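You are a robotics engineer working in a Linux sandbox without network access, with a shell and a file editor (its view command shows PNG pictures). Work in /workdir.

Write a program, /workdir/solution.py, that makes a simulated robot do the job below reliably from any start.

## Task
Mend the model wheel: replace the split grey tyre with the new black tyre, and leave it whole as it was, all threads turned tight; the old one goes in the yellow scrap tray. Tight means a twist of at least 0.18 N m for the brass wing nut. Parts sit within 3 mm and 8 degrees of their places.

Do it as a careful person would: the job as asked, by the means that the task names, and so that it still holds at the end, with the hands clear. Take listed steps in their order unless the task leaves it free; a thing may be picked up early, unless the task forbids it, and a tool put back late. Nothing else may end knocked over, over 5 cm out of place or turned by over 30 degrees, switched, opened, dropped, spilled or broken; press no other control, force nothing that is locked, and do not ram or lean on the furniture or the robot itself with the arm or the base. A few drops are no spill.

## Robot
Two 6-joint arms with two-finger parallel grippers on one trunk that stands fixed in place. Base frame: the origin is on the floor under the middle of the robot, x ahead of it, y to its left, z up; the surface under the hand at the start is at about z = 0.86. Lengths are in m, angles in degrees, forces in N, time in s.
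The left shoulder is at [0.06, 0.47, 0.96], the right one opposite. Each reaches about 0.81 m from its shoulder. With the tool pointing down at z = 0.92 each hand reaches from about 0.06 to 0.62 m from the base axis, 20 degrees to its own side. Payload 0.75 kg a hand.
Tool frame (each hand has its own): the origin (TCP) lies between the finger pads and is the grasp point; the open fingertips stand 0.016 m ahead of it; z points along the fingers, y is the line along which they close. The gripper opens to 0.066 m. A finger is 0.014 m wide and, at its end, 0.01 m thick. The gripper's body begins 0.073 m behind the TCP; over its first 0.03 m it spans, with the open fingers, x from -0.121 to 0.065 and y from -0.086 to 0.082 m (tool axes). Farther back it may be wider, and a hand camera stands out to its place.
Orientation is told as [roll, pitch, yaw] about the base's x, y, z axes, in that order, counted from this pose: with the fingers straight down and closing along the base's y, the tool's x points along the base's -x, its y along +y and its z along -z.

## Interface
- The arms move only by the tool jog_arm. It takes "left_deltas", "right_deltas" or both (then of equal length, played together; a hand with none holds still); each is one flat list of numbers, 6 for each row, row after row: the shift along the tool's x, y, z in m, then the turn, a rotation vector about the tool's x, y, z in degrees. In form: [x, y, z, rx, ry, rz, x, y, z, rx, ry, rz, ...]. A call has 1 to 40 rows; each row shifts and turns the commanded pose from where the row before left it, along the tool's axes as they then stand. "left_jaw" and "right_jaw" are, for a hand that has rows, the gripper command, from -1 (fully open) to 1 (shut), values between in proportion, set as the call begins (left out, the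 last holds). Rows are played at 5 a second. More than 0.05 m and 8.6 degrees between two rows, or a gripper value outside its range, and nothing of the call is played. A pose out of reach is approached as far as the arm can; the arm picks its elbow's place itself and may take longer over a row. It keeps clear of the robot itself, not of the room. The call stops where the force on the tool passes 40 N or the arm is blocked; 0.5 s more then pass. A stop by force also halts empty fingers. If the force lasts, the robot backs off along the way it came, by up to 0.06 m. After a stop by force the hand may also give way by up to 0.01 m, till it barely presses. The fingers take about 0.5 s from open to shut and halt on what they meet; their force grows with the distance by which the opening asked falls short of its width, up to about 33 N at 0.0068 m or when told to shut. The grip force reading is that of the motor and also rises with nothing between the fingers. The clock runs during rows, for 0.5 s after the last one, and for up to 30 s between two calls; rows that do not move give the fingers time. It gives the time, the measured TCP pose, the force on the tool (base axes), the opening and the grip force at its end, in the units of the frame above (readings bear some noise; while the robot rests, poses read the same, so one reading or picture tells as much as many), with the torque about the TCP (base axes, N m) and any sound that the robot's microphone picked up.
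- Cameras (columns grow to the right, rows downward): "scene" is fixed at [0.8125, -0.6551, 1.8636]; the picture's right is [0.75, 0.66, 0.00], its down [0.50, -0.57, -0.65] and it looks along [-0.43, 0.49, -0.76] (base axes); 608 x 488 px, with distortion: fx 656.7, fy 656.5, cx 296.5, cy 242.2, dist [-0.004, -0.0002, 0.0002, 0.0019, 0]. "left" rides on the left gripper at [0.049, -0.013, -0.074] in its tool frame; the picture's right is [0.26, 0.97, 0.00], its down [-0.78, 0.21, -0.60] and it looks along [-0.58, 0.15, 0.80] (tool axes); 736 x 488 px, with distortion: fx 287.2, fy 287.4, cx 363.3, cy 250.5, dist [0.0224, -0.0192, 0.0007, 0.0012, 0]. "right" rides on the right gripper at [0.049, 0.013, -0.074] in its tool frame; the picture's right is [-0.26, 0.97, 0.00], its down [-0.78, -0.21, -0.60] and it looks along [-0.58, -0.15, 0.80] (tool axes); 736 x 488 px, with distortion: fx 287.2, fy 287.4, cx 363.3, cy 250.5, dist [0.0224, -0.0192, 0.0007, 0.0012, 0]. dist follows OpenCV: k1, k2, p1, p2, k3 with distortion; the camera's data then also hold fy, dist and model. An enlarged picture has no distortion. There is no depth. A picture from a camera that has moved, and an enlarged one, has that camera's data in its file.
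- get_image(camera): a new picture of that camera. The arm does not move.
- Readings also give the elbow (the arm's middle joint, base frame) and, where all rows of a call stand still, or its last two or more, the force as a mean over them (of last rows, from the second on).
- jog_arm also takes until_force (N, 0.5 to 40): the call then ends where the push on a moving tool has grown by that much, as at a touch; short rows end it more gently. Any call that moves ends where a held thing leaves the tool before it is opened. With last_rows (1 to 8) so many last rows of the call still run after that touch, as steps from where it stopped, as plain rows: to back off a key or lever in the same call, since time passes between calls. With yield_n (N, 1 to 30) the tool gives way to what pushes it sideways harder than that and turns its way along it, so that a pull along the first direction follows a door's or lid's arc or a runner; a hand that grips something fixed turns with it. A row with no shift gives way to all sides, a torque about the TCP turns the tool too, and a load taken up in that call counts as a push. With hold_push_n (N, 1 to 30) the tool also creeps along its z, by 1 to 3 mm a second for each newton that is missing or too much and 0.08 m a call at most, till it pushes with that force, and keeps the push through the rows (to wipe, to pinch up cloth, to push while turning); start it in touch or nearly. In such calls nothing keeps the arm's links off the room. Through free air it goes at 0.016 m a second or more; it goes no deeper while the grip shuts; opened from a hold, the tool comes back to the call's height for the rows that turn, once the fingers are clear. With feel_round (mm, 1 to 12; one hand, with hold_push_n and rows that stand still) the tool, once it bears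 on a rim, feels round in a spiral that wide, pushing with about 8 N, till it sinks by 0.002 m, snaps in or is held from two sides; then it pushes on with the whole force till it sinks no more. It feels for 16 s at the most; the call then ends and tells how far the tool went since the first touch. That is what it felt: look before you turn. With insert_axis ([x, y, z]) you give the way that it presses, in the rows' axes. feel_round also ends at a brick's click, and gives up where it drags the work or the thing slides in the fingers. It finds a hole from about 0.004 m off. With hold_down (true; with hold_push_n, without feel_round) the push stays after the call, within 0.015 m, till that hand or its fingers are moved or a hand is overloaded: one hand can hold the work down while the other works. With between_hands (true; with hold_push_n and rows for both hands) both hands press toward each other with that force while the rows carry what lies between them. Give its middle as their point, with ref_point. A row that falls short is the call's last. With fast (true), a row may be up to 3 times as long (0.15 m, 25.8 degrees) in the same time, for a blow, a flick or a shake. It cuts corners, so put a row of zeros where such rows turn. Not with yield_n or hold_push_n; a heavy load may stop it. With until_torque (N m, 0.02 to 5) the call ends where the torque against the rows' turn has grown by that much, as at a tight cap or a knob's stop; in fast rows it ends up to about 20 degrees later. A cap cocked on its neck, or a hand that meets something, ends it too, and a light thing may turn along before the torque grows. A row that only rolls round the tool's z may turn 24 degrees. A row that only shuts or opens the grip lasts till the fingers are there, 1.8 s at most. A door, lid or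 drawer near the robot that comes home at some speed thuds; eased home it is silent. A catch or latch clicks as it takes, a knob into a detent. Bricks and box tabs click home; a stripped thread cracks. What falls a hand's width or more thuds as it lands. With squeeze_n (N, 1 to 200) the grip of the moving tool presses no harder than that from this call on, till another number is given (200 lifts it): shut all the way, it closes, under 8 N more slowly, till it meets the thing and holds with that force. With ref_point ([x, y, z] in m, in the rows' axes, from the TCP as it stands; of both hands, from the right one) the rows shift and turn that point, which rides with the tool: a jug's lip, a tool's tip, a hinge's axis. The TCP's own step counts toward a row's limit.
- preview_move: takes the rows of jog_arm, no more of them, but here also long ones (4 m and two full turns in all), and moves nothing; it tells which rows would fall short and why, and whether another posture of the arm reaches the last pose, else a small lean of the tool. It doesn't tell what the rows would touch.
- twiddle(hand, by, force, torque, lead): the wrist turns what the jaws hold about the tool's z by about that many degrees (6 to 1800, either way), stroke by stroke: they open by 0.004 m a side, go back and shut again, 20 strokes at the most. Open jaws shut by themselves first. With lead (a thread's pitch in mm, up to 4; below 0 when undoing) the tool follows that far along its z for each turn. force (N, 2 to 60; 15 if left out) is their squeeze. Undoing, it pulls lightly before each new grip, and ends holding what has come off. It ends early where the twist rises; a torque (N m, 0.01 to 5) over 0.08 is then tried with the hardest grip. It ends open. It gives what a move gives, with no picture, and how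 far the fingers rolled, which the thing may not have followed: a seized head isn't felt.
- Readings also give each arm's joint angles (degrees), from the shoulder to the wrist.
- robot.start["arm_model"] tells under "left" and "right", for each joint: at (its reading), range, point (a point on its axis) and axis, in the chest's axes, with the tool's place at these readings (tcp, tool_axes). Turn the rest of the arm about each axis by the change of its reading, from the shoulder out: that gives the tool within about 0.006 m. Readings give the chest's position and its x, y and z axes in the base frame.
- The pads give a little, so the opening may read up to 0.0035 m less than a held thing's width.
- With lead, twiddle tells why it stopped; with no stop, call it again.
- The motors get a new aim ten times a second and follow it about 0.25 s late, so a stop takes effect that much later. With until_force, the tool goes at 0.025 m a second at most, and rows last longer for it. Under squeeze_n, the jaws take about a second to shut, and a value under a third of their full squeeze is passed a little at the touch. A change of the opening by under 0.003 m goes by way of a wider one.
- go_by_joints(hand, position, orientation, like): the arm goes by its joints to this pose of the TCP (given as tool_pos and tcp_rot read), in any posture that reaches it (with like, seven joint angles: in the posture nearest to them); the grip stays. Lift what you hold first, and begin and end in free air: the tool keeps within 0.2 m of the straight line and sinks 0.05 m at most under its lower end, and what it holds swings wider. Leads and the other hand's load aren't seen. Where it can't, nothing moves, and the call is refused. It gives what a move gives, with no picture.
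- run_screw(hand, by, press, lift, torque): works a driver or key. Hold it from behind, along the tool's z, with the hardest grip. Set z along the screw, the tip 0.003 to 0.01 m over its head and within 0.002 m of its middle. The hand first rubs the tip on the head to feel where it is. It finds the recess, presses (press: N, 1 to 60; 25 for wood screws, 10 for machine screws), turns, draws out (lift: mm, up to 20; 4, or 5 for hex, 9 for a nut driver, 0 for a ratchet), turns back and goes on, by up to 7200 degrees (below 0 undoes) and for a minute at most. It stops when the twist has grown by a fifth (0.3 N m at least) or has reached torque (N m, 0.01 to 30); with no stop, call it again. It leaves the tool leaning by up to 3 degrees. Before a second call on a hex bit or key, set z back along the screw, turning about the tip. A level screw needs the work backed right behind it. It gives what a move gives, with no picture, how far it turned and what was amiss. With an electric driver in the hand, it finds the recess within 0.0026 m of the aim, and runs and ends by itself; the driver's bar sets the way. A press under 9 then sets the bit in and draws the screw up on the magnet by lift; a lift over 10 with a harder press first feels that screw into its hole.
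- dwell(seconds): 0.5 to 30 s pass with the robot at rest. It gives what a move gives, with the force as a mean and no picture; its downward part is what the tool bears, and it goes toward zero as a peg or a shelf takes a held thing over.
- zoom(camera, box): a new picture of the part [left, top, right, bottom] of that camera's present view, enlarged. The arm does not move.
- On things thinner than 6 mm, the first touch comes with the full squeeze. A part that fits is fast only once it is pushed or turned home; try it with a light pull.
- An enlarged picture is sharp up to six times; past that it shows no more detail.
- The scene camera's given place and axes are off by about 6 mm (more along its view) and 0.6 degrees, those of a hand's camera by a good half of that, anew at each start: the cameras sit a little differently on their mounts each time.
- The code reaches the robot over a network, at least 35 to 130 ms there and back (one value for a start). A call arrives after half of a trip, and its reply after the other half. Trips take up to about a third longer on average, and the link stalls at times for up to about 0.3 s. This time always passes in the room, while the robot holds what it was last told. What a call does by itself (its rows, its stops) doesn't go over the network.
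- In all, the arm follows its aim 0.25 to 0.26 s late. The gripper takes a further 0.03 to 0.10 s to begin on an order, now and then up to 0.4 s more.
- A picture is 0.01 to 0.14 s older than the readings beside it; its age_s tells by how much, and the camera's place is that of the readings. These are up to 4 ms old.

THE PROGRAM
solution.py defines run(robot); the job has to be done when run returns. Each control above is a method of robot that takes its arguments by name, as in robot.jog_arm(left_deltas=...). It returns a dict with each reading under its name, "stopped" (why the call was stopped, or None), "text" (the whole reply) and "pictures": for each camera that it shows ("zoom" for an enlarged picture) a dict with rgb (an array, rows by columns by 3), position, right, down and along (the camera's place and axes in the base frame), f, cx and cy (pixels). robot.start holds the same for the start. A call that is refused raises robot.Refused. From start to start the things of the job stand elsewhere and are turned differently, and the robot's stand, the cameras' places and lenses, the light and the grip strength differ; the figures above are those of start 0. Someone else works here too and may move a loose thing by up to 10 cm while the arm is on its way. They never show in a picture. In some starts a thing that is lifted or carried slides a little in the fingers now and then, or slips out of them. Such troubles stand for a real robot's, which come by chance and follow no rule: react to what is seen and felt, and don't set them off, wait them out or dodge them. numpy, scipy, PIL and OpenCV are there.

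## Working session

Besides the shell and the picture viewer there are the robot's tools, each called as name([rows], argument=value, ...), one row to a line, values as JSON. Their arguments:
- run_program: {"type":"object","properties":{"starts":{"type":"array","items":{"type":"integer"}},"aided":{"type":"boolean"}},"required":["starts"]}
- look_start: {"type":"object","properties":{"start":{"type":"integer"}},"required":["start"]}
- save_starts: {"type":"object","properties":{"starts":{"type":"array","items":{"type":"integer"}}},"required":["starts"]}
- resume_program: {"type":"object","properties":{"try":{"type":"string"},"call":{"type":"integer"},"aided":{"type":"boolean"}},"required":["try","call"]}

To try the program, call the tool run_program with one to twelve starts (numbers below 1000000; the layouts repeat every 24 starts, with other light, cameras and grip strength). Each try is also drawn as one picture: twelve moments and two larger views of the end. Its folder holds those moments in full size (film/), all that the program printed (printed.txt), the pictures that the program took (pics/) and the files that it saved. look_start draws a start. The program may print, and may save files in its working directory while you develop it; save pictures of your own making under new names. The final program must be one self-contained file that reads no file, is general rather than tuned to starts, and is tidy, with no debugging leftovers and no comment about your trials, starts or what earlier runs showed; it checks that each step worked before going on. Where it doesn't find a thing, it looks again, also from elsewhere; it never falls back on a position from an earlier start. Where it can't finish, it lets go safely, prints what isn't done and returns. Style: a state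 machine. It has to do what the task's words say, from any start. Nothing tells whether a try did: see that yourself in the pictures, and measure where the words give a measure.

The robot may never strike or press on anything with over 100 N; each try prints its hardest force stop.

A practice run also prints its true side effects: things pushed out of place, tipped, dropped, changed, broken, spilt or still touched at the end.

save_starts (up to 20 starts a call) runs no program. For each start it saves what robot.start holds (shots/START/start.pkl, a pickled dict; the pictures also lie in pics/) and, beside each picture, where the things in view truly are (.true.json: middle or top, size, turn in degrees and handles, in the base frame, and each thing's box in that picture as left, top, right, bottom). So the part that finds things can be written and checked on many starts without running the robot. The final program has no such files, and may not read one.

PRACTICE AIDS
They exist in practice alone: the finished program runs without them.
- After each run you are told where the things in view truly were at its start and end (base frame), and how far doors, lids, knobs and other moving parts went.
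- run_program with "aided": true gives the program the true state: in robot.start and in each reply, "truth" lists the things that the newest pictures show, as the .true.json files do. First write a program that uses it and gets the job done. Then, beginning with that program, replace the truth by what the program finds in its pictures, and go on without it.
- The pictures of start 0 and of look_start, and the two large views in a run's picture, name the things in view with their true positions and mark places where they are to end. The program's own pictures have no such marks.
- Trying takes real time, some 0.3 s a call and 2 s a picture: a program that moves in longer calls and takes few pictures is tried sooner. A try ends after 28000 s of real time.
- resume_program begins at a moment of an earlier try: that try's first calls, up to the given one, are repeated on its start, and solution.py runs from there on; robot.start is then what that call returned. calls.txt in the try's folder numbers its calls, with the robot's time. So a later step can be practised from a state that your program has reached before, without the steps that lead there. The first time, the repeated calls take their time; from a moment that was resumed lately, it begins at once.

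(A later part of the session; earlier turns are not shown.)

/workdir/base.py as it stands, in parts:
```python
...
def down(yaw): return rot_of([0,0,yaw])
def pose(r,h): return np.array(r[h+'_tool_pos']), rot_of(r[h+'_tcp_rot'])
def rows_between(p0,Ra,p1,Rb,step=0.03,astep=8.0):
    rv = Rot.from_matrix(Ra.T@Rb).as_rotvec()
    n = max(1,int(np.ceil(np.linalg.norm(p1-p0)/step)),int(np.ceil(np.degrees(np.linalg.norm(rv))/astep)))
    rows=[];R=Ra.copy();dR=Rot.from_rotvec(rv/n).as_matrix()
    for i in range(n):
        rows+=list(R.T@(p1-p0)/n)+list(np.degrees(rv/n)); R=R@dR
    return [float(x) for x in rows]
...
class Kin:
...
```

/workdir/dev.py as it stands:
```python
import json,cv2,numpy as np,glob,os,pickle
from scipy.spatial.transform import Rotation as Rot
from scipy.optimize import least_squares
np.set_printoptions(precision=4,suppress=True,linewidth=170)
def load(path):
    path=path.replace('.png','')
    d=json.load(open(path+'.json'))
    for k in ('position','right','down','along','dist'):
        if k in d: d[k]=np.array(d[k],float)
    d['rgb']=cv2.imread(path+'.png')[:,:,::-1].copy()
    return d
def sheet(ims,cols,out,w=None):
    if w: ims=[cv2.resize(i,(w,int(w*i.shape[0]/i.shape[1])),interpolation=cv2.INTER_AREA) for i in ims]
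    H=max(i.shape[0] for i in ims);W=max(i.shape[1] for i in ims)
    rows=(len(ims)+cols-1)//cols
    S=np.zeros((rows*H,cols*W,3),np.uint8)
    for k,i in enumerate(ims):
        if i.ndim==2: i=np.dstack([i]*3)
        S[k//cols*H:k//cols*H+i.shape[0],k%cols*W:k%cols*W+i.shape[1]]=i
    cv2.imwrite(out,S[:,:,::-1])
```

View /workdir/tmp/a.png

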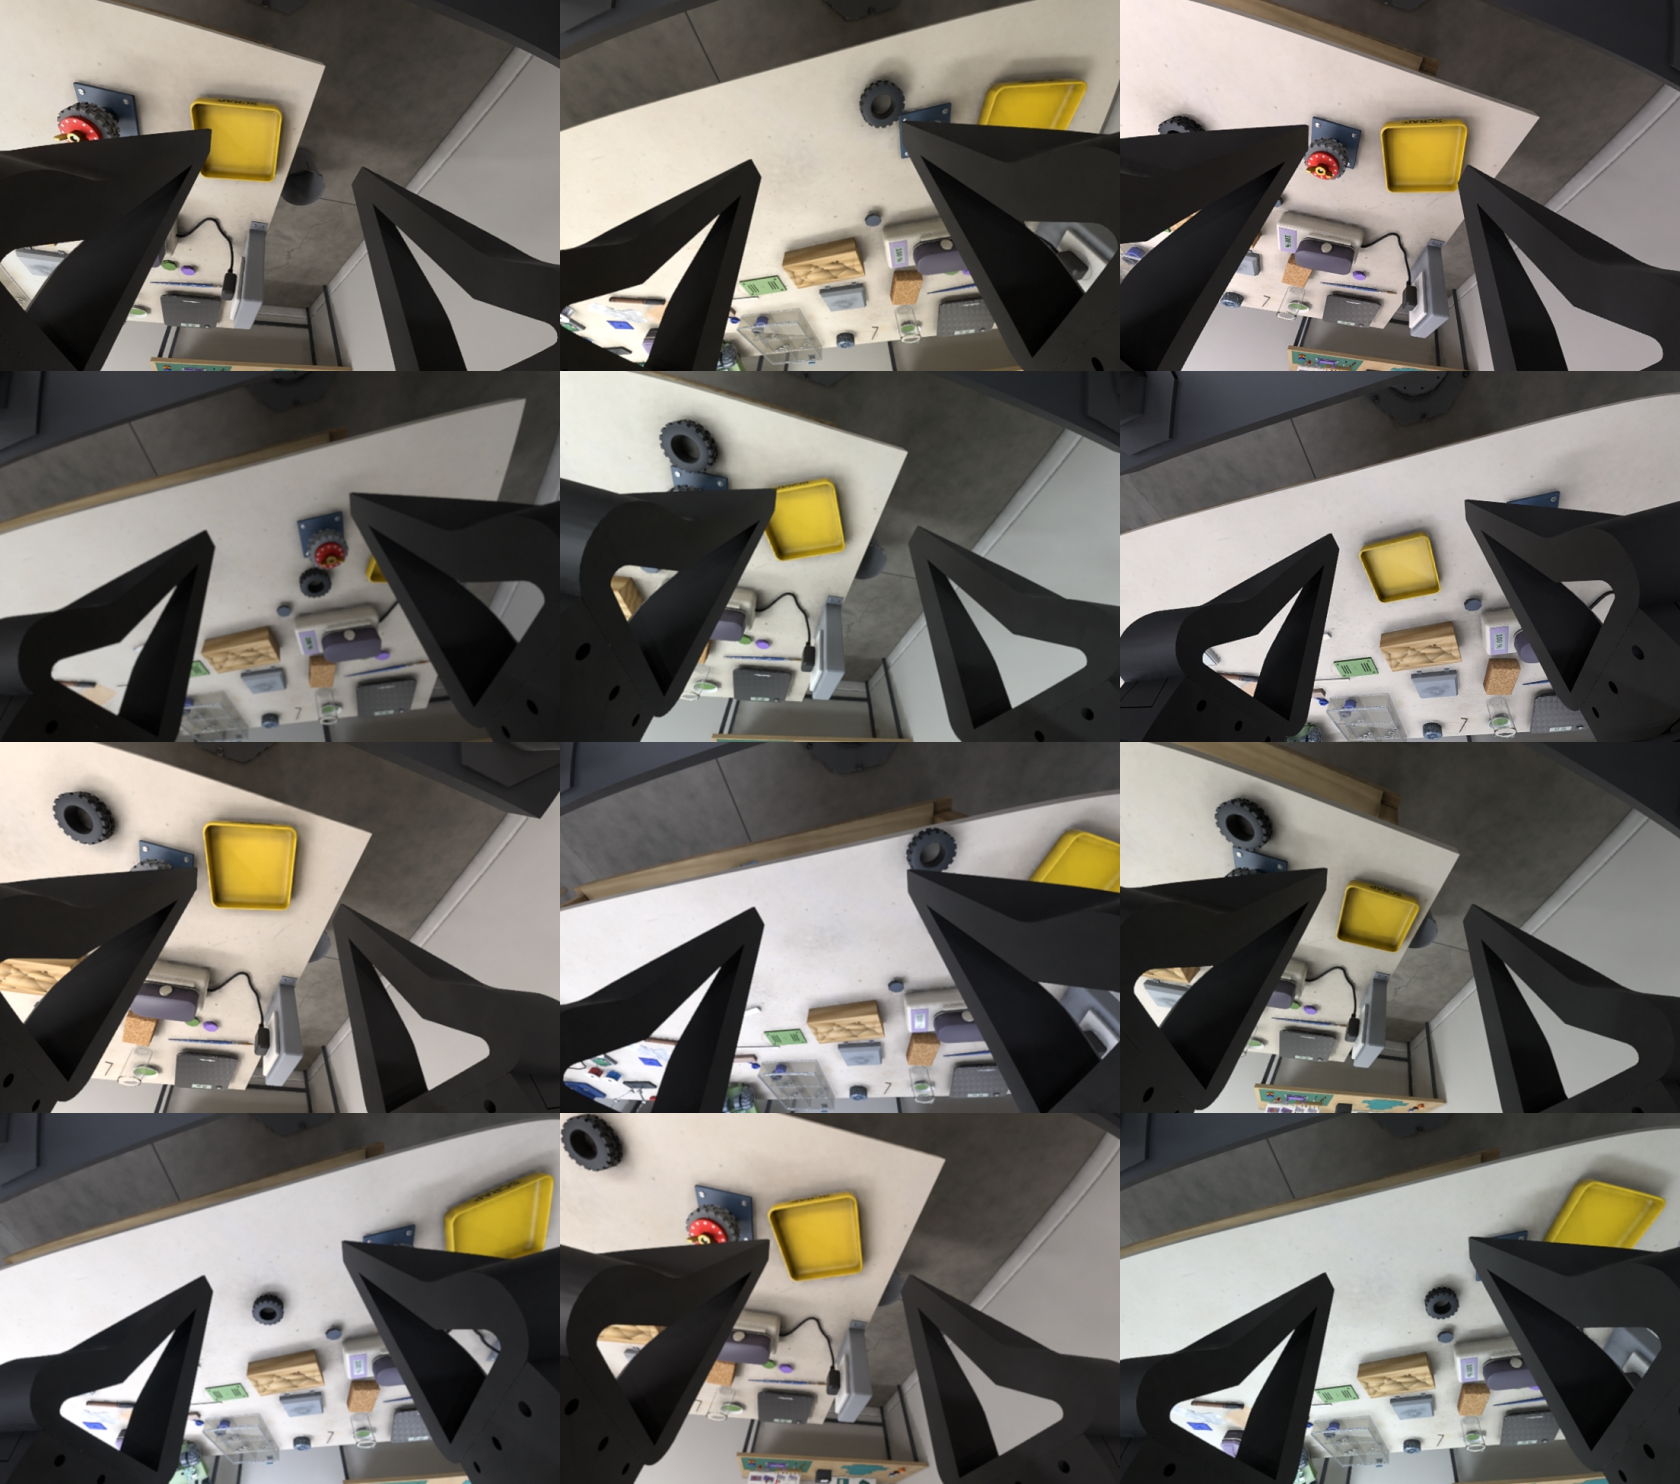

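```bash
cd /workdir; cat > t6.py <<'EOF'
from t3 import *
for run in ['004_start4','005_start9']:
    h,am,st,log=pickle.load(open(f'runs/{run}/log.pkl','rb'))
    A=[]
    for e in log:
        if 'pic' not in e: continue
        c=e['pic'];p,R=pose(e['r'],h)
        A.append(np.r_[R.T@(c['position']-p)*1000,np.degrees(Rot.from_matrix(R.T@np.c_[c['right'],c['down'],c['along']]).as_rotvec())])
    A=np.array(A);print(A.mean(0),A.std(0))
a=load('runs/003_start4/pics/006_right')['rgb'][130:400,200:640]
a=cv2.resize(a,None,fx=3,fy=3,interpolation=cv2.INTER_CUBIC)
a=(255*(a/255.)**0.5).astype(np.uint8)
sheet([a],1,'tmp/a.png')
EOF
python3 t6.py
```

```text
[ 48.6329  12.3103 -74.2552 -25.6993 -33.3614 100.8077] [0.1982 0.1529 0.1707 0.0346 0.033  0.0322]
[ 49.7188 -13.1731 -72.458  -31.1332 -24.0103  72.4032] [0.3017 0.2122 0.695  0.0662 0.0719 0.0615]
```

View /workdir/tmp/a.png

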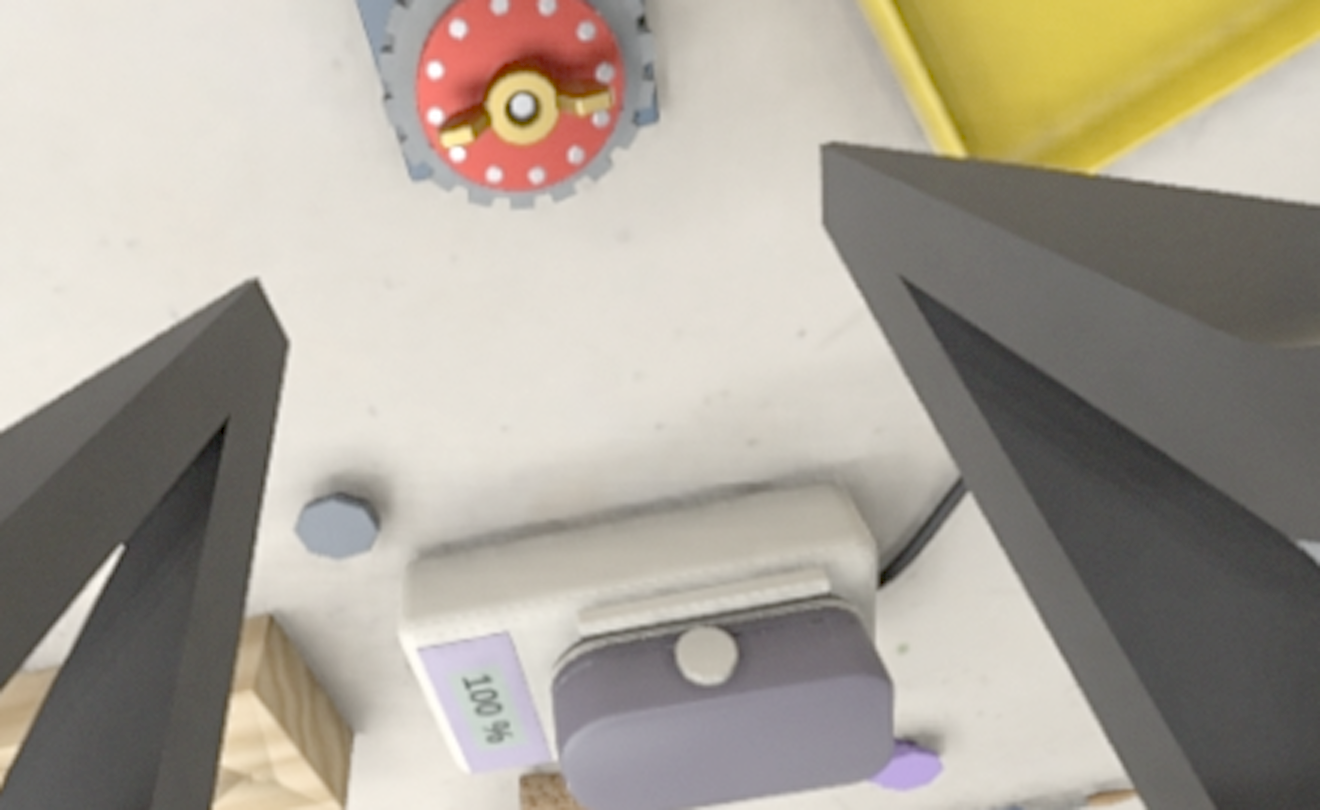

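```bash
cd /workdir; cat > body.py <<'EOF'
def run(robot):
    r=robot.start
    T={t['name']:t for t in r['truth']}
    W=np.array(T['red bead ring']['centre'])
    h='right' if W[1]<0 else 'left'
    K=Kin(r,h); log=[]
    p,R=pose(r,h)
    def show(tag):
        pm,Rm=pose(r,h)
        print(f"{tag:10s} t={r['clock']:.1f}",((pm-p)*1000).round(1),np.array(r[h+'_joint angles'])[Kin.J],r[h+'_ft_force'],r['stopped'] or '')
    def go(p1,R1,tag,**kw):
        nonlocal p,R,r
        r=robot.jog_arm(**{h+'_deltas':rows_between(p,R,p1,R1)},**kw)
        p,R=p1,R1; show(tag)
    def wait(n,zero=False):
        nonlocal r
        for i in range(n):
            r=robot.jog_arm(**{h+'_deltas':[0.0]*6}) if zero else robot.dwell(seconds=0.5); show('  zero' if zero else '  dwell')
    go(np.array([W[0]-0.03,W[1]*0.5+p[1]*0.5,1.02]),down(0),'a')
    go(np.array([W[0],W[1],0.98]),down(0),'a'); wait(4); wait(4,True)
    s=1 if h=='right' else -1
    go(p,down(s*90),'yaw90'); wait(4); wait(4,True)
    go(p,down(s*0),'yaw0'); wait(3)
    go(p+[0,0,-0.01],R,'dn'); wait(3)
    go(p+[0,0,0.01],R,'up'); wait(3); wait(3,True)
    go(p,down(s*90),'yaw90'); wait(3)
    go(p,down(s*0),'yaw0'); wait(3)
EOF
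cat base.py body.py > solution.py
```

```text
(no output)
```

run_program(starts=[9], aided=true)

```text
start 9: the program ran to its end; ended at 49 s after 42 calls; force stops 0; side effects: none; picture: runs/006_start9/film.png
truly, at the start (base frame, m): new black tyre middle [0.459, -0.179, 0.872], turned -6.0 degrees; red bead ring middle [0.4, 0.03, 0.922], turned -90.0 degrees; brass wing nut middle [0.4, 0.03, 0.935], turned -90.0 degrees; split grey tyre middle [0.4, 0.03, 0.906], turned -90.0 degrees; yellow scrap tray top [0.398, 0.171, 0.864], turned -76.0 degrees; yellow scrap tray middle [0.398, 0.171, 0.872], turned -76.0 degrees; failed grey print with shifted layers middle [0.556, -0.069, 0.867], turned 164.0 degrees; right catch of the spare battery middle [0.596, 0.05, 0.919], slid to -0.0 (shut 0.0, open 0.003); spare drill battery middle [0.63, 0.05, 0.918], turned 0.0 degrees; battery charger plug middle [0.65, 0.248, 0.96], turned 0.0 degrees; battery charger cord middle [0.625, 0.19, 0.874]; battery charger middle [0.63, 0.03, 0.884], turned 0.0 degrees
truly, at the end (base frame, m): new black tyre middle [0.459, -0.179, 0.872], turned -6.0 degrees; red bead ring middle [0.4, 0.03, 0.922], turned -90.0 degrees; brass wing nut middle [0.4, 0.03, 0.935], turned -90.0 degrees; split grey tyre middle [0.4, 0.03, 0.906], turned -90.0 degrees; yellow scrap tray top [0.398, 0.171, 0.864], turned -76.0 degrees; yellow scrap tray middle [0.398, 0.171, 0.872], turned -76.0 degrees; right catch of the spare battery middle [0.596, 0.05, 0.919], slid to -0.0 (shut 0.0, open 0.003); failed grey print with shifted layers middle [0.556, -0.069, 0.867], turned 164.0 degrees; spare drill battery middle [0.63, 0.05, 0.918], turned 0.0 degrees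; battery charger middle [0.63, 0.03, 0.884], turned 0.0 degrees; battery charger cord middle [0.625, 0.19, 0.874]; battery charger plug middle [0.65, 0.248, 0.96], turned 0.0 degrees; wooden backing block middle [0.65, -0.19, 0.879], turned 94.0 degrees; failed green print with shifted layers middle [0.765, 0.092, 0.864], turned 90.0 degrees; failed purple print with shifted layers middle [0.776, 0.138, 0.866], turned 127.0 degrees; sanding block middle [0.8, -0.02, 0.875], turned 170.0 degrees
truly, parts that move: right catch of the spare battery slides from 0 (shut) to 3 (open) mm: -0 at the start, -0 to -0 on the way, -0 at the end
  -1.1 -3.4] [5.220e+01 4.950e+01 2.770e+01 1.000e-01 1.032e+02 5.200e+01] [-1.8, 1.6, -1.4] 
  dwell    t=25.4 [ 2.  -1.2 -3.3] [5.220e+01 4.950e+01 2.760e+01 1.000e-01 1.033e+02 5.200e+01] [-1.2, 1.4, -1.7] 
  dwell    t=26.5 [ 2.  -1.2 -3.2] [5.220e+01 4.950e+01 2.760e+01 1.000e-01 1.033e+02 5.200e+01] [-0.5, 0.8, -1.3] 
dn         t=27.2 [  1.4  -0.7 -11.8] [5.220e+01 4.930e+01 3.160e+01 1.000e-01 1.005e+02 5.210e+01] [9.0, -10.5, 1.8] 
  dwell    t=28.3 [  1.5  -0.8 -11.3] [5.220e+01 4.920e+01 3.170e+01 1.000e-01 1.005e+02 5.210e+01] [9.7, -10.5, 2.5] 
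  dwell    t=29.4 [  1.4  -0.8 -11.1] [5.220e+01 4.920e+01 3.170e+01 1.000e-01 1.005e+02 5.210e+01] [8.7, -10.7, 2.5] 
  dwell    t=30.4 [  1.4  -0.8 -10.9] [5.220e+01 4.910e+01 3.170e+01 1.000e-01 1.005e+02 5.210e+01] [7.2, -9.8, 1.1] 
up         t=31.2 [ 0.9 -0.2 -3.4] [5.220e+01 4.900e+01 2.860e+01 1.000e-01 1.029e+02 5.210e+01] [-4.6, 5.5, -2.8] 
  dwell    t=32.3 [ 0.9 -0.2 -3. ] [5.22e+01 4.90e+01 2.85e+01 1.00e-01 1.03e+02 5.21e+01] [-5.1, 6.0, -2.6] 
  dwell    t=33.3 [ 0.8 -0.2 -2.9] [5.22e+01 4.90e+01 2.85e+01 1.00e-01 1.03e+02 5.21e+01] [-4.3, 4.9, -2.7] 
  dwell    t=34.4 [ 0.8 -0.3 -2.7] [5.22e+01 4.90e+01 2.85e+01 1.00e-01 1.03e+02 5.21e+01] [-4.1, 5.0, -2.9] 
  zero     t=35.2 [ 0.8 -0.3 -2.6] [5.22e+01 4.90e+01 2.84e+01 1.00e-01 1.03e+02 5.21e+01] [-4.0, 4.9, -2.1] 
  zero     t=36.0 [ 0.8 -0.4 -2.5] [5.22e+01 4.90e+01 2.84e+01 1.00e-01 1.03e+02 5.21e+01] [-3.1, 4.3, -2.3] 
  zero     t=36.7 [ 0.8 -0.4 -2.5] [5.22e+01 4.90e+01 2.84e+01 1.00e-01 1.03e+02 5.21e+01] [2.5, -2.7, 1.3] 
yaw90      t=39.7 [ 0.7 -0.5 -6.3] [ 5.220e+01  4.900e+01  2.910e+01  1.000e-01  1.025e+02 -3.740e+01] [2.1, -2.8, 0.6] 
  dwell    t=40.7 [ 0.7 -0.5 -6.1] [ 5.220e+01  4.900e+01  2.910e+01  1.000e-01  1.025e+02 -3.750e+01] [1.8, -1.7, -0.7] 
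  dwell    t=41.8 [ 0.6 -0.5 -5.9] [ 5.220e+01  4.900e+01  2.910e+01  1.000e-01  1.025e+02 -3.750e+01] [0.7, -1.5, -1.0] 
  dwell    t=42.9 [ 0.6 -0.5 -5.8] [ 5.230e+01  4.900e+01  2.910e+01  1.000e-01  1.025e+02 -3.750e+01] [1.6, -1.7, -1.0] 
yaw0       t=45.9 [ 1.  -0.4  0.3] [ 52.3  49.4  27.    0.  103.9  52.1] [-6.7, 8.0, -3.4] 
  dwell    t=47.0 [ 1.  -0.6 -2.4] [5.230e+01 4.960e+01 2.730e+01 1.000e-01 1.037e+02 5.210e+01] [4.6, -5.3, 2.2] 
  dwell    t=48.0 [ 1.  -0.6 -2.5] [5.230e+01 4.950e+01 2.740e+01 1.000e-01 1.037e+02 5.210e+01] [4.5, -4.5, 2.6] 
  dwell    t=49.1 [ 1.  -0.5 -2.7] [5.230e+01 4.950e+01 2.740e+01 1.000e-01 1.037e+02 5.210e+01] [3.7, -3.3, 1.8]
```

```bash
cd /workdir; head -22 runs/006_start9/printed.txt
```

```text
a          t=1.6 [-0.9  3.7 -1.2] [52.  30.9 53.1  0.1 96.5 52.2] [-3.9, 7.2, -2.6] 
a          t=2.8 [ 1.6  1.4 -0.2] [5.200e+01 4.820e+01 2.950e+01 1.000e-01 1.025e+02 5.210e+01] [-6.7, 8.0, -3.1] 
  dwell    t=3.8 [1.9 0.9 0.6] [5.210e+01 4.840e+01 2.910e+01 1.000e-01 1.026e+02 5.220e+01] [-6.9, 8.8, -1.9] 
  dwell    t=4.9 [1.9 0.8 0.6] [ 52.1  48.4  29.    0.2 102.6  52.2] [-6.5, 8.3, -2.1] 
  dwell    t=6.0 [1.9 0.7 0.6] [ 52.1  48.4  29.    0.2 102.6  52.2] [-5.6, 8.0, -2.6] 
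  dwell    t=7.0 [1.9 0.6 0.7] [ 52.1  48.4  29.    0.2 102.6  52.2] [-4.7, 6.7, -1.9] 
  zero     t=7.8 [1.8 0.6 0.7] [ 52.1  48.4  28.9   0.2 102.6  52.2] [-5.9, 6.3, -2.6] 
  zero     t=8.5 [1.8 0.5 0.7] [ 52.1  48.4  28.9   0.2 102.6  52.2] [-4.4, 6.4, -2.8] 
  zero     t=9.3 [1.8 0.5 0.7] [ 52.1  48.4  28.9   0.2 102.6  52.2] [-4.7, 5.9, -1.1] 
  zero     t=10.0 [1.8 0.4 0.7] [ 52.1  48.5  28.9   0.2 102.6  52.2] [-4.5, 5.3, -1.8] 
yaw90      t=13.0 [1.5 0.4 0.8] [ 52.2  49.3  27.3   0.  103.8 -37.5] [-6.2, 7.8, -3.1] 
  dwell    t=14.1 [1.4 0.2 1.5] [ 52.2  49.3  27.1   0.  104.  -37.6] [-5.9, 8.2, -2.3] 
  dwell    t=15.1 [1.4 0.2 1.6] [ 52.2  49.3  27.    0.  104.  -37.6] [-5.2, 6.9, -3.0] 
  dwell    t=16.2 [1.5 0.1 1.6] [ 52.2  49.3  27.    0.  104.  -37.6] [-5.4, 5.5, -2.4] 
  dwell    t=17.3 [1.5 0.  1.7] [ 52.2  49.3  26.9   0.  104.  -37.6] [-4.3, 6.1, -2.7] 
  zero     t=18.0 [ 1.5  0.1 -0.8] [ 52.2  49.4  27.3   0.  103.7 -37.6] [4.3, -5.5, 2.3] 
  zero     t=18.8 [ 1.5  0.1 -0.9] [ 52.2  49.4  27.3   0.  103.7 -37.6] [3.4, -4.6, 2.2] 
  zero     t=19.6 [ 1.4  0.1 -1. ] [ 52.2  49.4  27.4   0.  103.7 -37.6] [3.4, -5.5, 1.8] 
  zero     t=20.3 [ 1.4  0.1 -1.1] [ 52.2  49.4  27.4   0.  103.7 -37.6] [3.6, -4.4, 1.6] 
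yaw0       t=23.3 [ 2.1 -1.1 -3.5] [5.220e+01 4.950e+01 2.770e+01 1.000e-01 1.032e+02 5.200e+01] [0.3, 0.3, -0.1] 
  dwell    t=24.3 [ 2.  -1.1 -3.4] [5.220e+01 4.950e+01 2.770e+01 1.000e-01 1.032e+02 5.200e+01] [-1.8, 1.6, -1.4] 
  dwell    t=25.4 [ 2.  -1.2 -3.3] [5.220e+01 4.950e+01 2.760e+01 1.000e-01 1.033e+02 5.200e+01] [-1.2, 1.4, -1.7] 
```

```bash
cd /workdir; cat > body.py <<'EOF'
def run(robot):
    np.set_printoptions(suppress=True,precision=2,linewidth=200)
    r=robot.start
    T={t['name']:t for t in r['truth']}
    W=np.array(T['red bead ring']['centre'])
    h='right' if W[1]<0 else 'left'
    K=Kin(r,h); log=[]; s=1 if h=='right' else -1
    sh=np.array([0.06,-0.47*s,0]); d=np.linalg.norm((W-sh)[:2]); az=s*np.radians(62)
    er=np.array([np.cos(az),np.sin(az),0]); et=np.array([-np.sin(az),np.cos(az),0]); B=np.array([er,et,[0,0,1]])
    C=sh+d*er+[0,0,0.955]
    def send(rows):
        nonlocal r
        r=robot.jog_arm(**{h+'_deltas':rows})
        log.append((rows,{k:v for k,v in r.items() if k not in('pictures','truth','text')}))
    def go(p1,R1,**kw):
        p,R=pose(r,h); send(rows_between(p,R,p1,R1,**kw))
    go(C+[0,0,0.05]-0.04*er,down(0)); go(C,down(0))
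    rng=np.random.default_rng(0)
    for strat in ['plain','dither','smooth']:
        for k in range(6):
            tg=C+B.T@(rng.uniform(-1,1,3)*[0.006,0.008,0.008]); out=[]
            for it in range(9):
                p,R=pose(r,h); e=B@(tg-p)*1000
                if it: out.append(e.round(1).tolist())
                if it and np.hypot(*e[:2])<0.35 and abs(e[2])<1.5: break
                if strat=='plain': go(tg,down(0))
                elif strat=='smooth': go(tg,down(0),step=np.linalg.norm(tg-p)/5.5)
                else:
                    rows=rows_between(p,R,tg,down(0)); last=np.zeros(3)
                    for i,a in enumerate([1,1,-.8,-.8,.6,.6,-.4,-.4,.2,.2,0,0]):
                        o=a*(0.003*et+0.001*er+np.array([0,0,0.004])); rows+=[float(x) for x in down(0).T@(o-last)]+[0.,0.,0.]; last=o
                    send(rows)
            print(strat,len(out),' '.join('(%.1f %.1f %.1f)'%tuple(e) for e in out))
    pickle.dump((h,{k:v for k,v in robot.start.items() if k!='pictures'},log),open('log.pkl','wb'))
EOF
cat base.py body.py > solution.py
```

```text
(no output)
```

run_program(starts=[4,9], aided=true)

```text
start 4: the program ran to its end; ended at 238 s after 156 calls; force stops 0; side effects: none; picture: runs/007_start4/film.png
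truly, at the start (base frame, m): new black tyre middle [0.332, -0.074, 0.872], turned 77.0 degrees; red bead ring middle [0.4, -0.07, 0.922], turned -90.0 degrees; brass wing nut middle [0.4, -0.07, 0.935], turned -90.0 degrees; split grey tyre middle [0.4, -0.07, 0.906], turned -90.0 degrees; yellow scrap tray top [0.403, 0.079, 0.864], turned -65.0 degrees; yellow scrap tray middle [0.403, 0.079, 0.872], turned -65.0 degrees; failed grey print with shifted layers middle [0.556, -0.169, 0.867], turned 164.0 degrees; right catch of the spare battery middle [0.596, -0.05, 0.919], slid to -0.0 (shut 0.0, open 0.003); battery charger plug middle [0.65, 0.148, 0.96], turned 0.0 degrees; battery charger cord middle [0.625, 0.09, 0.874]; spare drill battery middle [0.63, -0.05, 0.918], turned 0.0 degrees; battery charger middle [0.63, -0.07, 0.884], turned 0.0 degrees
truly, at the end (base frame, m): new black tyre middle [0.332, -0.074, 0.872], turned 77.0 degrees; red bead ring middle [0.4, -0.07, 0.922], turned -90.0 degrees; brass wing nut middle [0.4, -0.07, 0.935], turned -90.0 degrees; split grey tyre middle [0.4, -0.07, 0.906], turned -90.0 degrees; yellow scrap tray top [0.403, 0.079, 0.864], turned -65.0 degrees; yellow scrap tray middle [0.403, 0.079, 0.872], turned -65.0 degrees; right catch of the spare battery middle [0.596, -0.05, 0.919], slid to -0.0 (shut 0.0, open 0.003); failed grey print with shifted layers middle [0.556, -0.169, 0.867], turned 164.0 degrees; spare drill battery middle [0.63, -0.05, 0.918], turned 0.0 degrees; battery charger middle [0.63, -0.07, 0.884], turned 0.0 degrees; battery charger cord middle [0.625, 0.09, 0.874]; battery charger plug middle [0.65, 0.148, 0.96], turned 0.0 degrees
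truly, parts that move: right catch of the spare battery slides from 0 (shut) to 3 (open) mm: -0 at the start, -0 to -0 on the way, -0 at the end
plain 8 (-4.0 2.4 -5.4) (0.1 -8.6 6.9) (3.0 -0.2 7.6) (0.2 -0.1 5.7) (-1.7 -0.2 3.3) (-1.4 0.0 1.0) (0.9 -0.2 -0.3) (0.9 -0.2 -0.4)
plain 8 (-2.0 5.2 5.2) (0.5 4.8 4.0) (0.6 4.8 3.8) (0.7 4.8 3.6) (0.6 4.6 3.5) (0.7 4.6 3.3) (0.7 4.6 3.2) (1.1 4.5 3.0)
plain 8 (8.4 3.3 -3.3) (8.5 3.2 -3.4) (8.5 3.2 -3.6) (8.5 3.2 -3.8) (8.5 3.1 -4.0) (8.5 3.1 -4.1) (8.6 3.2 -4.3) (8.7 3.0 -4.3)
plain 8 (12.7 4.4 -13.2) (12.8 4.3 -13.4) (12.8 4.3 -13.5) (12.8 4.3 -13.5) (12.7 4.4 -13.6) (12.8 4.5 -13.7) (12.8 4.4 -13.7) (12.9 4.4 -13.7)
plain 8 (12.1 -8.2 -2.2) (12.1 -8.2 -2.3) (12.2 -8.0 -2.5) (12.3 -8.0 -2.5) (12.3 -8.0 -2.6) (12.3 -8.0 -2.7) (12.3 -8.0 -2.7) (12.3 -8.0 -2.8)
plain 8 (4.2 5.2 -5.9) (4.2 5.2 -6.0) (4.2 5.2 -6.0) (4.3 5.0 -6.1) (4.3 5.0 -6.1) (4.3 5.0 -6.2) (4.4 5.0 -6.2) (4.4 5.0 -6.3)
dither 8 (-1.4 -5.3 -11.1) (-1.0 -1.3 -1.6) (0.3 0.5 0.6) (0.2 -1.2 0.3) (-0.6 -0.1 -0.5) (0.6 1.3 3.6) (1.7 -1.5 5.2) (-1.4 0.9 -4.5)
dither 2 (1.9 0.4 5.1) (0.1 -0.3 1.3)
dither 8 (5.5 -3.7 2.2) (4.5 -3.2 2.1) (1.1 -1.2 0.5) (-2.2 -0.6 0.1) (-2.1 0.6 0.2) (0.1 5.8 -0.2) (-0.3 1.8 -0.1) (-0.3 1.8 -0.3)
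dither 8 (4.0 6.6 -6.0) (4.0 6.6 -6.1) (4.0 6.6 -6.3) (4.0 6.6 -6.5) (4.1 6.6 -6.9) (4.1 6.6 -7.1) (4.2 6.5 -7.2) (4.2 6.5 -7.3)
dither 8 (1.2 -0.7 -4.4) (1.0 -0.0 -4.1) (-1.1 0.2 0.4) (-0.4 0.5 -1.4) (0.8 -1.1 3.7) (-0.0 -0.6 1.6) (0.6 0.1 5.1) (-0.8 0.7 1.2)
dither 8 (0.7 1.9 3.1) (1.4 0.9 0.2) (1.4 0.6 -0.2) (1.1 0.6 -0.5) (1.0 0.6 -0.9) (0.8 0.6 -1.6) (-0.7 0.1 -3.5) (-2.1 -1.5 -3.3)
smooth 8 (-0.3 2.7 9.4) (-0.4 2.6 9.0) (-0.7 2.6 8.6) (-0.7 2.5 8.3) (-0.8 2.4 8.1) (-0.9 2.4 7.8) (-0.6 2.3 7.6) (-0.6 2.3 7.4)
smooth 8 (-0.5 -3.0 3.0) (-0.4 -0.0 2.8) (0.6 2.1 -0.4) (0.1 1.5 0.0) (1.2 0.4 -0.8) (1.0 -1.0 -1.4) (-0.3 -0.6 -4.8) (-0.2 -0.4 -5.0)
smooth 8 (2.0 -2.2 2.0) (-0.8 0.5 1.2) (-0.9 0.6 1.2) (-0.3 0.3 4.0) (0.5 0.3 2.8) (-0.3 -0.3 3.5) (0.6 -0.2 1.8) (0.1 -0.3 -0.9)
smooth 8 (1.5 -1.7 -8.8) (0.6 1.5 -5.4) (-1.2 1.8 -1.5) (-0.4 -0.7 2.6) (0.3 -1.6 1.8) (-0.8 -0.3 0.7) (-0.8 0.4 3.7) (0.2 0.3 4.8)
smooth 8 (-0.2 6.0 -0.2) (-0.6 6.0 -0.3) (-0.4 5.9 -0.5) (-0.5 5.8 -0.9) (-0.3 5.7 -1.1) (-0.1 5.6 -1.3) (-0.1 5.5 -1.6) (0.0 5.3 -1.8)
smooth 8 (0.9 5.1 -10.9) (1.3 -12.0 -4.4) (0.4 -2.5 0.9) (0.5 -0.8 -0.7) (-1.7 -0.1 0.5) (-0.4 0.6 2.3) (0.6 0.6 2.3) (0.0 0.6 1.8)

start 9: the program ran to its end; ended at 237 s after 140 calls; force stops 0; side effects: none; picture: runs/007_start9/film.png
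truly, at the start (base frame, m): new black tyre middle [0.459, -0.179, 0.872], turned -6.0 degrees; red bead ring middle [0.4, 0.03, 0.922], turned -90.0 degrees; brass wing nut middle [0.4, 0.03, 0.935], turned -90.0 degrees; split grey tyre middle [0.4, 0.03, 0.906], turned -90.0 degrees; yellow scrap tray top [0.398, 0.171, 0.864], turned -76.0 degrees; yellow scrap tray middle [0.398, 0.171, 0.872], turned -76.0 degrees; failed grey print with shifted layers middle [0.556, -0.069, 0.867], turned 164.0 degrees; right catch of the spare battery middle [0.596, 0.05, 0.919], slid to -0.0 (shut 0.0, open 0.003); spare drill battery middle [0.63, 0.05, 0.918], turned 0.0 degrees; battery charger plug middle [0.65, 0.248, 0.96], turned 0.0 degrees; battery charger cord middle [0.625, 0.19, 0.874]; battery charger middle [0.63, 0.03, 0.884], turned 0.0 degrees
truly, at the end (base frame, m): new black tyre middle [0.459, -0.179, 0.872], turned -6.0 degrees; red bead ring middle [0.4, 0.03, 0.922], turned -90.0 degrees; brass wing nut middle [0.4, 0.03, 0.935], turned -90.0 degrees; split grey tyre middle [0.4, 0.03, 0.906], turned -90.0 degrees; yellow scrap tray top [0.398, 0.171, 0.864], turned -76.0 degrees; yellow scrap tray middle [0.398, 0.171, 0.872], turned -76.0 degrees; failed grey print with shifted layers middle [0.556, -0.069, 0.867], turned 164.0 degrees; right catch of the spare battery middle [0.596, 0.05, 0.919], slid to -0.0 (shut 0.0, open 0.003); spare drill battery middle [0.63, 0.05, 0.918], turned 0.0 degrees; battery charger middle [0.63, 0.03, 0.884], turned 0.0 degrees; battery charger cord middle [0.625, 0.19, 0.874]; wooden backing block middle [0.65, -0.19, 0.879], turned 94.0 degrees; battery charger plug middle [0.65, 0.248, 0.96], turned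 0.0 degrees
truly, parts that move: right catch of the spare battery slides from 0 (shut) to 3 (open) mm: -0 at the start, -0 to -0 on the way, -0 at the end
plain 8 (-1.7 0.7 6.7) (-1.3 0.7 6.6) (1.7 0.7 -0.4) (1.6 0.5 -1.3) (-0.5 0.7 -5.7) (-0.4 -0.8 -6.7) (-0.6 -2.0 -1.3) (-0.8 -0.7 0.3)
plain 8 (-2.1 3.1 13.7) (1.8 0.8 -1.3) (1.5 -0.0 -1.3) (-1.0 -0.2 -0.8) (-1.0 0.3 -0.9) (0.9 0.2 -1.0) (0.9 -0.2 -1.1) (0.5 -0.3 -2.2)
plain 3 (0.7 -1.8 0.5) (0.0 -0.7 0.3) (0.0 -0.1 -0.5)
plain 8 (-1.8 1.8 0.2) (0.3 0.7 7.6) (1.8 -0.3 5.8) (-0.0 -0.5 -0.6) (-0.6 -1.6 -4.3) (-1.3 -1.0 -8.4) (-0.9 -0.5 -5.4) (0.2 0.4 1.1)
plain 8 (0.6 -1.5 7.4) (0.3 -1.2 7.5) (0.3 -1.2 7.5) (0.3 -1.2 7.6) (0.3 -1.2 7.6) (0.4 -1.3 7.6) (0.4 -1.3 7.7) (0.4 -1.3 7.7)
plain 8 (-0.2 -1.6 8.7) (0.9 -0.6 -0.7) (1.8 0.1 -1.8) (0.5 0.1 -4.3) (-0.9 -0.2 -6.5) (-2.0 0.8 -3.8) (-0.2 2.0 3.8) (1.0 0.4 3.8)
dither 1 (-0.1 -0.2 1.4)
dither 3 (-0.9 -0.9 2.1) (1.0 -0.1 2.9) (0.2 0.3 0.5)
dither 8 (1.6 -3.6 -11.8) (-0.7 0.9 12.4) (0.4 1.1 8.3) (0.6 1.1 7.9) (0.7 0.6 7.3) (0.6 0.6 7.0) (0.6 0.9 6.8) (0.6 0.9 6.4)
dither 8 (-0.1 -1.3 -7.2) (-0.3 1.5 1.9) (-1.4 -0.1 -3.2) (0.2 0.2 4.1) (0.4 -0.2 -1.5) (0.4 -0.4 2.9) (-1.0 -1.3 -3.5) (0.4 1.8 -0.3)
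dither 8 (-0.8 -0.4 -0.5) (-0.4 0.6 -0.5) (0.3 -1.2 -2.6) (0.2 0.3 -3.7) (-0.9 0.2 0.6) (0.3 -0.1 5.7) (-1.4 -0.3 -3.0) (1.1 0.2 7.4)
dither 8 (0.2 -0.7 -3.2) (-0.4 1.1 -5.7) (0.0 -1.1 -2.3) (-0.4 -1.1 5.1) (-0.6 1.0 6.3) (1.3 -0.3 -1.1) (-0.3 0.7 -0.7) (-2.0 0.3 -3.8)
smooth 8 (0.3 1.6 1.7) (-0.7 -0.3 -2.9) (-0.2 -1.2 -1.2) (1.4 -0.5 -3.3) (0.1 -0.6 -6.7) (-1.5 -0.3 1.5) (1.9 -0.8 -4.1) (-0.9 1.8 -0.7)
smooth 8 (-1.2 -3.1 3.2) (-0.1 -0.3 7.6) (1.2 1.8 -0.3) (1.4 2.1 -1.9) (-0.2 0.5 -9.2) (0.2 -0.4 -2.5) (-0.3 -0.4 -1.4) (-0.8 -1.2 0.8)
smooth 5 (0.2 0.2 -4.4) (-0.5 0.1 -4.4) (-0.0 0.4 2.2) (0.5 0.3 2.3) (-0.1 0.0 -1.0)
smooth 8 (0.2 -1.9 -0.8) (-0.1 -1.9 -0.9) (-0.2 -1.7 -0.8) (0.8 0.4 2.5) (0.1 1.1 2.0) (0.7 0.5 2.0) (-0.6 -0.4 0.6) (-0.6 -0.5 0.4)
smooth 8 (0.2 2.5 9.5) (0.6 -1.6 1.9) (0.4 -1.7 0.3) (-0.1 -1.3 -2.0) (-0.6 1.1 -6.4) (-1.1 1.2 -3.5) (1.2 0.8 1.3) (0.1 0.3 -4.4)
smooth 8 (-0.8 -0.7 -3.9) (0.8 -0.4 3.2) (0.5 -0.4 2.7) (-0.4 0.2 3.9) (1.1 0.3 5.4) (1.8 -0.5 3.9) (-1.1 0.3 -1.0) (-0.3 0.4 -0.6)
```

```bash
cd /workdir; python3 -c "
import pickle,collections
for run in ['007_start4','007_start9']:
    h,st,log=pickle.load(open(f'runs/{run}/log.pkl','rb'))
    print(collections.Counter(r['stopped'] for _,r in log), collections.Counter(tuple(k for k in r if not k.startswith(('left_','right_'))) for _,r in log))
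    for rows,r in log[2:16]: print(r['clock'],[round(x*1000,1) for x in rows[:3]],len(rows)//6,r[h+'_tool_pos'],r[h+'_tcp_rot'],r[h+'_ft_force'],r['stopped'])
"; sed -n 10,20p runs/007_start4/calls.txt
```

```text
Counter({None: 156}) Counter({('stopped', 'clock', "right joints allow a turn about the tool's z of", 'chest position', 'chest axes'): 90, ('stopped', 'clock', 'right hand out of reach, approached as far as the arm can', "right joints allow a turn about the tool's z of", 'chest position', 'chest axes'): 66})
3.6 [1.8, -0.0, 16.3] 1 [0.3145, -0.0043, 0.9531] [1.1, -0.6, -0.2] [1.4, 0.1, 3.3] None
4.4 [4.1, -2.6, 5.4] 1 [0.3028, -0.0028, 0.9408] [-0.5, 0.0, -0.1] [0.1, -0.2, 1.2] None
5.2 [-7.7, -4.0, -6.8] 1 [0.3089, -0.0093, 0.9401] [-1.2, 0.7, -0.2] [-3.1, -6.3, -2.2] None
5.9 [-1.5, 2.4, -7.6] 1 [0.3103, -0.0069, 0.942] [-0.6, 0.3, 0.0] [0.1, 0.6, -1.5] None
6.7 [-0.2, 0.1, -5.7] 1 [0.3111, -0.0051, 0.9444] [-0.2, 0.1, 0.0] [3.9, 7.2, 0.5] None
7.5 [0.6, -1.7, -3.2] 1 [0.3112, -0.0055, 0.9467] [0.0, 0.0, 0.0] [5.9, 10.6, 0.9] None
8.3 [0.7, -1.3, -1.0] 1 [0.3099, -0.0075, 0.948] [-0.1, 0.0, 0.0] [6.1, 9.4, 1.2] None
9.0 [-0.6, 0.7, 0.3] 1 [0.3099, -0.0075, 0.9481] [-0.1, 0.0, 0.0] [1.3, 1.4, -1.3] None
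9.8 [-0.6, 0.7, 0.4] 1 [0.3102, -0.0065, 0.9484] [0.2, -0.1, 0.0] [5.0, 9.1, 1.3] None
10.6 [10.9, -2.7, -13.2] 1 [0.3048, -0.0099, 0.9564] [0.2, 0.0, -0.6] [5.5, 10.3, -1.7] None
11.3 [5.5, 0.6, -5.2] 1 [0.3033, -0.0119, 0.9576] [-0.4, 0.2, -0.6] [4.9, 6.5, -4.1] None
12.1 [4.0, 2.6, -4.0] 1 [0.3033, -0.012, 0.9578] [-0.4, 0.2, -0.6] [4.5, 6.4, -3.8] None
12.9 [4.0, 2.7, -3.8] 1 [0.3032, -0.0121, 0.958] [-0.4, 0.2, -0.6] [4.3, 5.8, -3.6] None
13.7 [3.9, 2.8, -3.6] 1 [0.3031, -0.0119, 0.9581] [-0.4, 0.2, -0.6] [4.3, 4.9, -4.3] None
Counter({None: 140}) Counter({('stopped', 'clock', "left joints allow a turn about the tool's z of", 'chest position', 'chest axes'): 123, ('stopped', 'clock', 'left hand out of reach, approached as far as the arm can', "left joints allow a turn about the tool's z of", 'chest position', 'chest axes'): 17})
3.7 [4.7, -0.1, 8.7] 1 [0.3188, -0.026, 0.941] [0.4, 0.2, 0.1] [5.1, -9.6, 1.2] None
4.4 [0.2, 1.9, -6.6] 1 [0.3186, -0.0256, 0.9411] [0.5, 0.2, 0.1] [4.8, -8.7, -0.2] None
5.3 [0.0, 1.5, -6.5] 1 [0.3172, -0.023, 0.9481] [0.1, 0.0, 0.1] [5.7, -10.9, 2.1] None
6.0 [-1.4, -1.2, 0.4] 1 [0.3174, -0.023, 0.949] [0.1, -0.1, 0.1] [-1.1, 3.8, -2.6] None
6.8 [-1.2, -1.2, 1.3] 1 [0.3182, -0.0249, 0.9534] [-0.6, -0.3, -0.3] [-4.2, 5.8, -2.7] None
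7.7 [-0.3, 0.8, 5.7] 1 [0.3195, -0.0241, 0.9544] [-0.7, -0.1, -0.1] [-5.0, 9.3, -3.3] None
8.4 [0.9, 0.0, 6.7] 1 [0.3206, -0.0238, 0.949] [-0.2, -0.2, 0.4] [-2.4, 5.6, -0.4] None
9.3 [2.0, -0.3, 1.3] 1 [0.3196, -0.0245, 0.9474] [0.0, -0.1, 0.3] [0.2, -0.8, 1.0] None
10.2 [1.0, 0.4, -0.3] 1 [0.3188, -0.024, 0.9467] [0.2, 0.0, 0.0] [1.5, -3.3, 1.4] None
11.0 [-4.0, 10.6, -14.9] 1 [0.321, -0.0168, 0.9479] [0.9, 0.6, -0.3] [6.0, -11.4, 0.9] None
11.9 [-1.6, 3.5, -13.7] 1 [0.3212, -0.0123, 0.9629] [0.1, 0.3, -0.2] [4.5, -9.1, 0.4] None
12.6 [-1.6, -1.2, 1.3] 1 [0.3221, -0.0122, 0.9629] [0.3, 0.0, -0.2] [1.7, -4.9, -0.5] None
13.4 [-0.7, -1.3, 1.3] 1 [0.3234, -0.0143, 0.9624] [-0.4, -0.3, 0.0] [5.0, -10.5, 2.0] None
14.1 [0.6, 0.8, 0.8] 1 [0.3229, -0.0145, 0.9625] [-0.4, -0.2, 0.0] [3.4, -6.4, 0.9] None
10 9.0 s jog_arm
11 9.8 s jog_arm
12 10.6 s jog_arm
13 11.3 s jog_arm
14 12.1 s jog_arm
15 12.9 s jog_arm
16 13.7 s jog_arm
17 14.4 s jog_arm
18 15.2 s jog_arm
19 16.0 s jog_arm
20 16.8 s jog_arm
```

```bash
cd /workdir; python3 -c "
import pickle,collections
for run in ['007_start4','007_start9']:
    h,st,log=pickle.load(open(f'runs/{run}/log.pkl','rb'))
    k=h+' hand out of reach, approached as far as the arm can'
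    L=[r for _,r in log if k in r]
    for r in L[:2]+L[-1:]: print(r[k], r[h+'_joint angles'], r['left_tool_pos'], r['right_tool_pos'])
"
```

```text
row 1 (row 1: the arm would meet the other arm; short by 0.004 m and 0.0 degrees) [62.0, 34.9, 0.0, 57.9, 0.1, 87.6, 62.5] [0.2719, 0.0927, 1.107] [0.3033, -0.0119, 0.9576]
row 1 (row 1: the arm would meet the other arm; short by 0.006 m and 1.0 degrees) [62.0, 34.9, 0.0, 57.9, 0.1, 87.7, 62.6] [0.2719, 0.0926, 1.1071] [0.3033, -0.012, 0.9578]
row 2 (row 2: the arm would meet the other arm; short by 0.003 m and 0.0 degrees) [62.2, 36.8, 0.0, 55.1, 0.1, 87.4, 62.1] [0.2742, 0.0934, 1.108] [0.307, -0.0014, 0.9553]
row 1 (row 1: the arm would meet the other arm; short by 0.005 m and 0.0 degrees) [62.7, 48.4, 0.0, 34.7, -0.1, 97.5, 62.4] [0.3175, -0.027, 0.9513] [0.2658, -0.1131, 1.1064]
row 1 (row 1: the arm would meet the other arm; short by 0.008 m and 1.0 degrees) [62.7, 48.4, 0.0, 34.7, 0.0, 97.4, 62.4] [0.3174, -0.0274, 0.9512] [0.2658, -0.1131, 1.1064]
row 1 (row 1: the arm would meet the other arm; short by 0.006 m and 1.0 degrees) [62.3, 48.1, 0.0, 34.1, 0.0, 98.8, 62.3] [0.3191, -0.023, 0.9569] [0.2658, -0.1132, 1.1064]
```

View /workdir/runs/007_start4/film/05_108s.png

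```text
The path /workdir/runs/007_start4/film/05_108s.png does not exist. Please provide a valid path.
```

```bash
cd /workdir; cat > body.py <<'EOF'
def run(robot):
    np.set_printoptions(suppress=True,precision=2,linewidth=200)
    r=robot.start
    T={t['name']:t for t in r['truth']}
    W=np.array(T['red bead ring']['centre'])
    h='right' if W[1]<0 else 'left'; o='left' if h=='right' else 'right'
    K=Kin(r,h); log=[]; s=1 if h=='right' else -1
    p,R=pose(r,o); r=robot.jog_arm(**{o+'_deltas':rows_between(p,R,np.array([0.33,0.40*s,1.10]),down(0))})
    sh=np.array([0.06,-0.47*s,0]); d=np.linalg.norm((W-sh)[:2]); az=s*np.radians(62)
    er=np.array([np.cos(az),np.sin(az),0]); et=np.array([-np.sin(az),np.cos(az),0]); ez=np.array([0,0,1.]); B=np.array([er,et,ez])
    C=sh+d*er+[0,0,0.945]
    aim=list(pose(r,h))
    def path(wps,**kw):
        nonlocal r
        rows=[]
        for p1,R1,n in wps:
            rows+=rows_between(aim[0],aim[1],p1,R1,step=max(np.linalg.norm(p1-aim[0]),1e-6)/(n-0.5) if n else 0.03); aim[:]=p1,R1
        r=robot.jog_arm(**{h+'_deltas':rows},**kw)
        if any('reach' in k for k in r): print('REACH')
        log.append((rows,{k:v for k,v in r.items() if k not in('pictures','truth','text')}))
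        return B@(pose(r,h)[0]-aim[0])*1000
    D=down(0)
    path([(C+[0,0,0.05]-0.04*er,D,0),(C,D,0)])
    Rt=Rot.from_rotvec(er*np.radians(2)).as_matrix()@D
    rng=np.random.default_rng(1)
    for n in [1,2,4,10]:
        out=[]
        for k in range(8):
            c=C+B.T@(rng.uniform(-1,1,3)*[0.002,0.002,0.004]); top=c+0.018*ez
            e1=path([(top+0.008*et+0.007*et,Rt,1),(top+0.015*et,Rt,1),(top,D,1),(top,D,1)])
            e=path([(c,D,n)])
            out.append(np.r_[e1,e])
        out=np.array(out); print(n,'top',out.mean(0)[:3],out.std(0)[:3],'bottom',out.mean(0)[3:],out.std(0)[3:])
    for k in range(3):
        top=C+0.024*ez
        path([(top+0.015*et,Rt,1),(top+0.015*et,Rt,1),(top,D,1),(top,D,1)])
        print(' '.join('(%.1f %.1f %.1f)'%tuple(path([(top-ez*0.002*(i+1),D,1)])) for i in range(12)))
    pickle.dump((h,{k:v for k,v in robot.start.items() if k!='pictures'},log),open('log.pkl','wb'))
EOF
cat base.py body.py > solution.py
```

```text
(no output)
```

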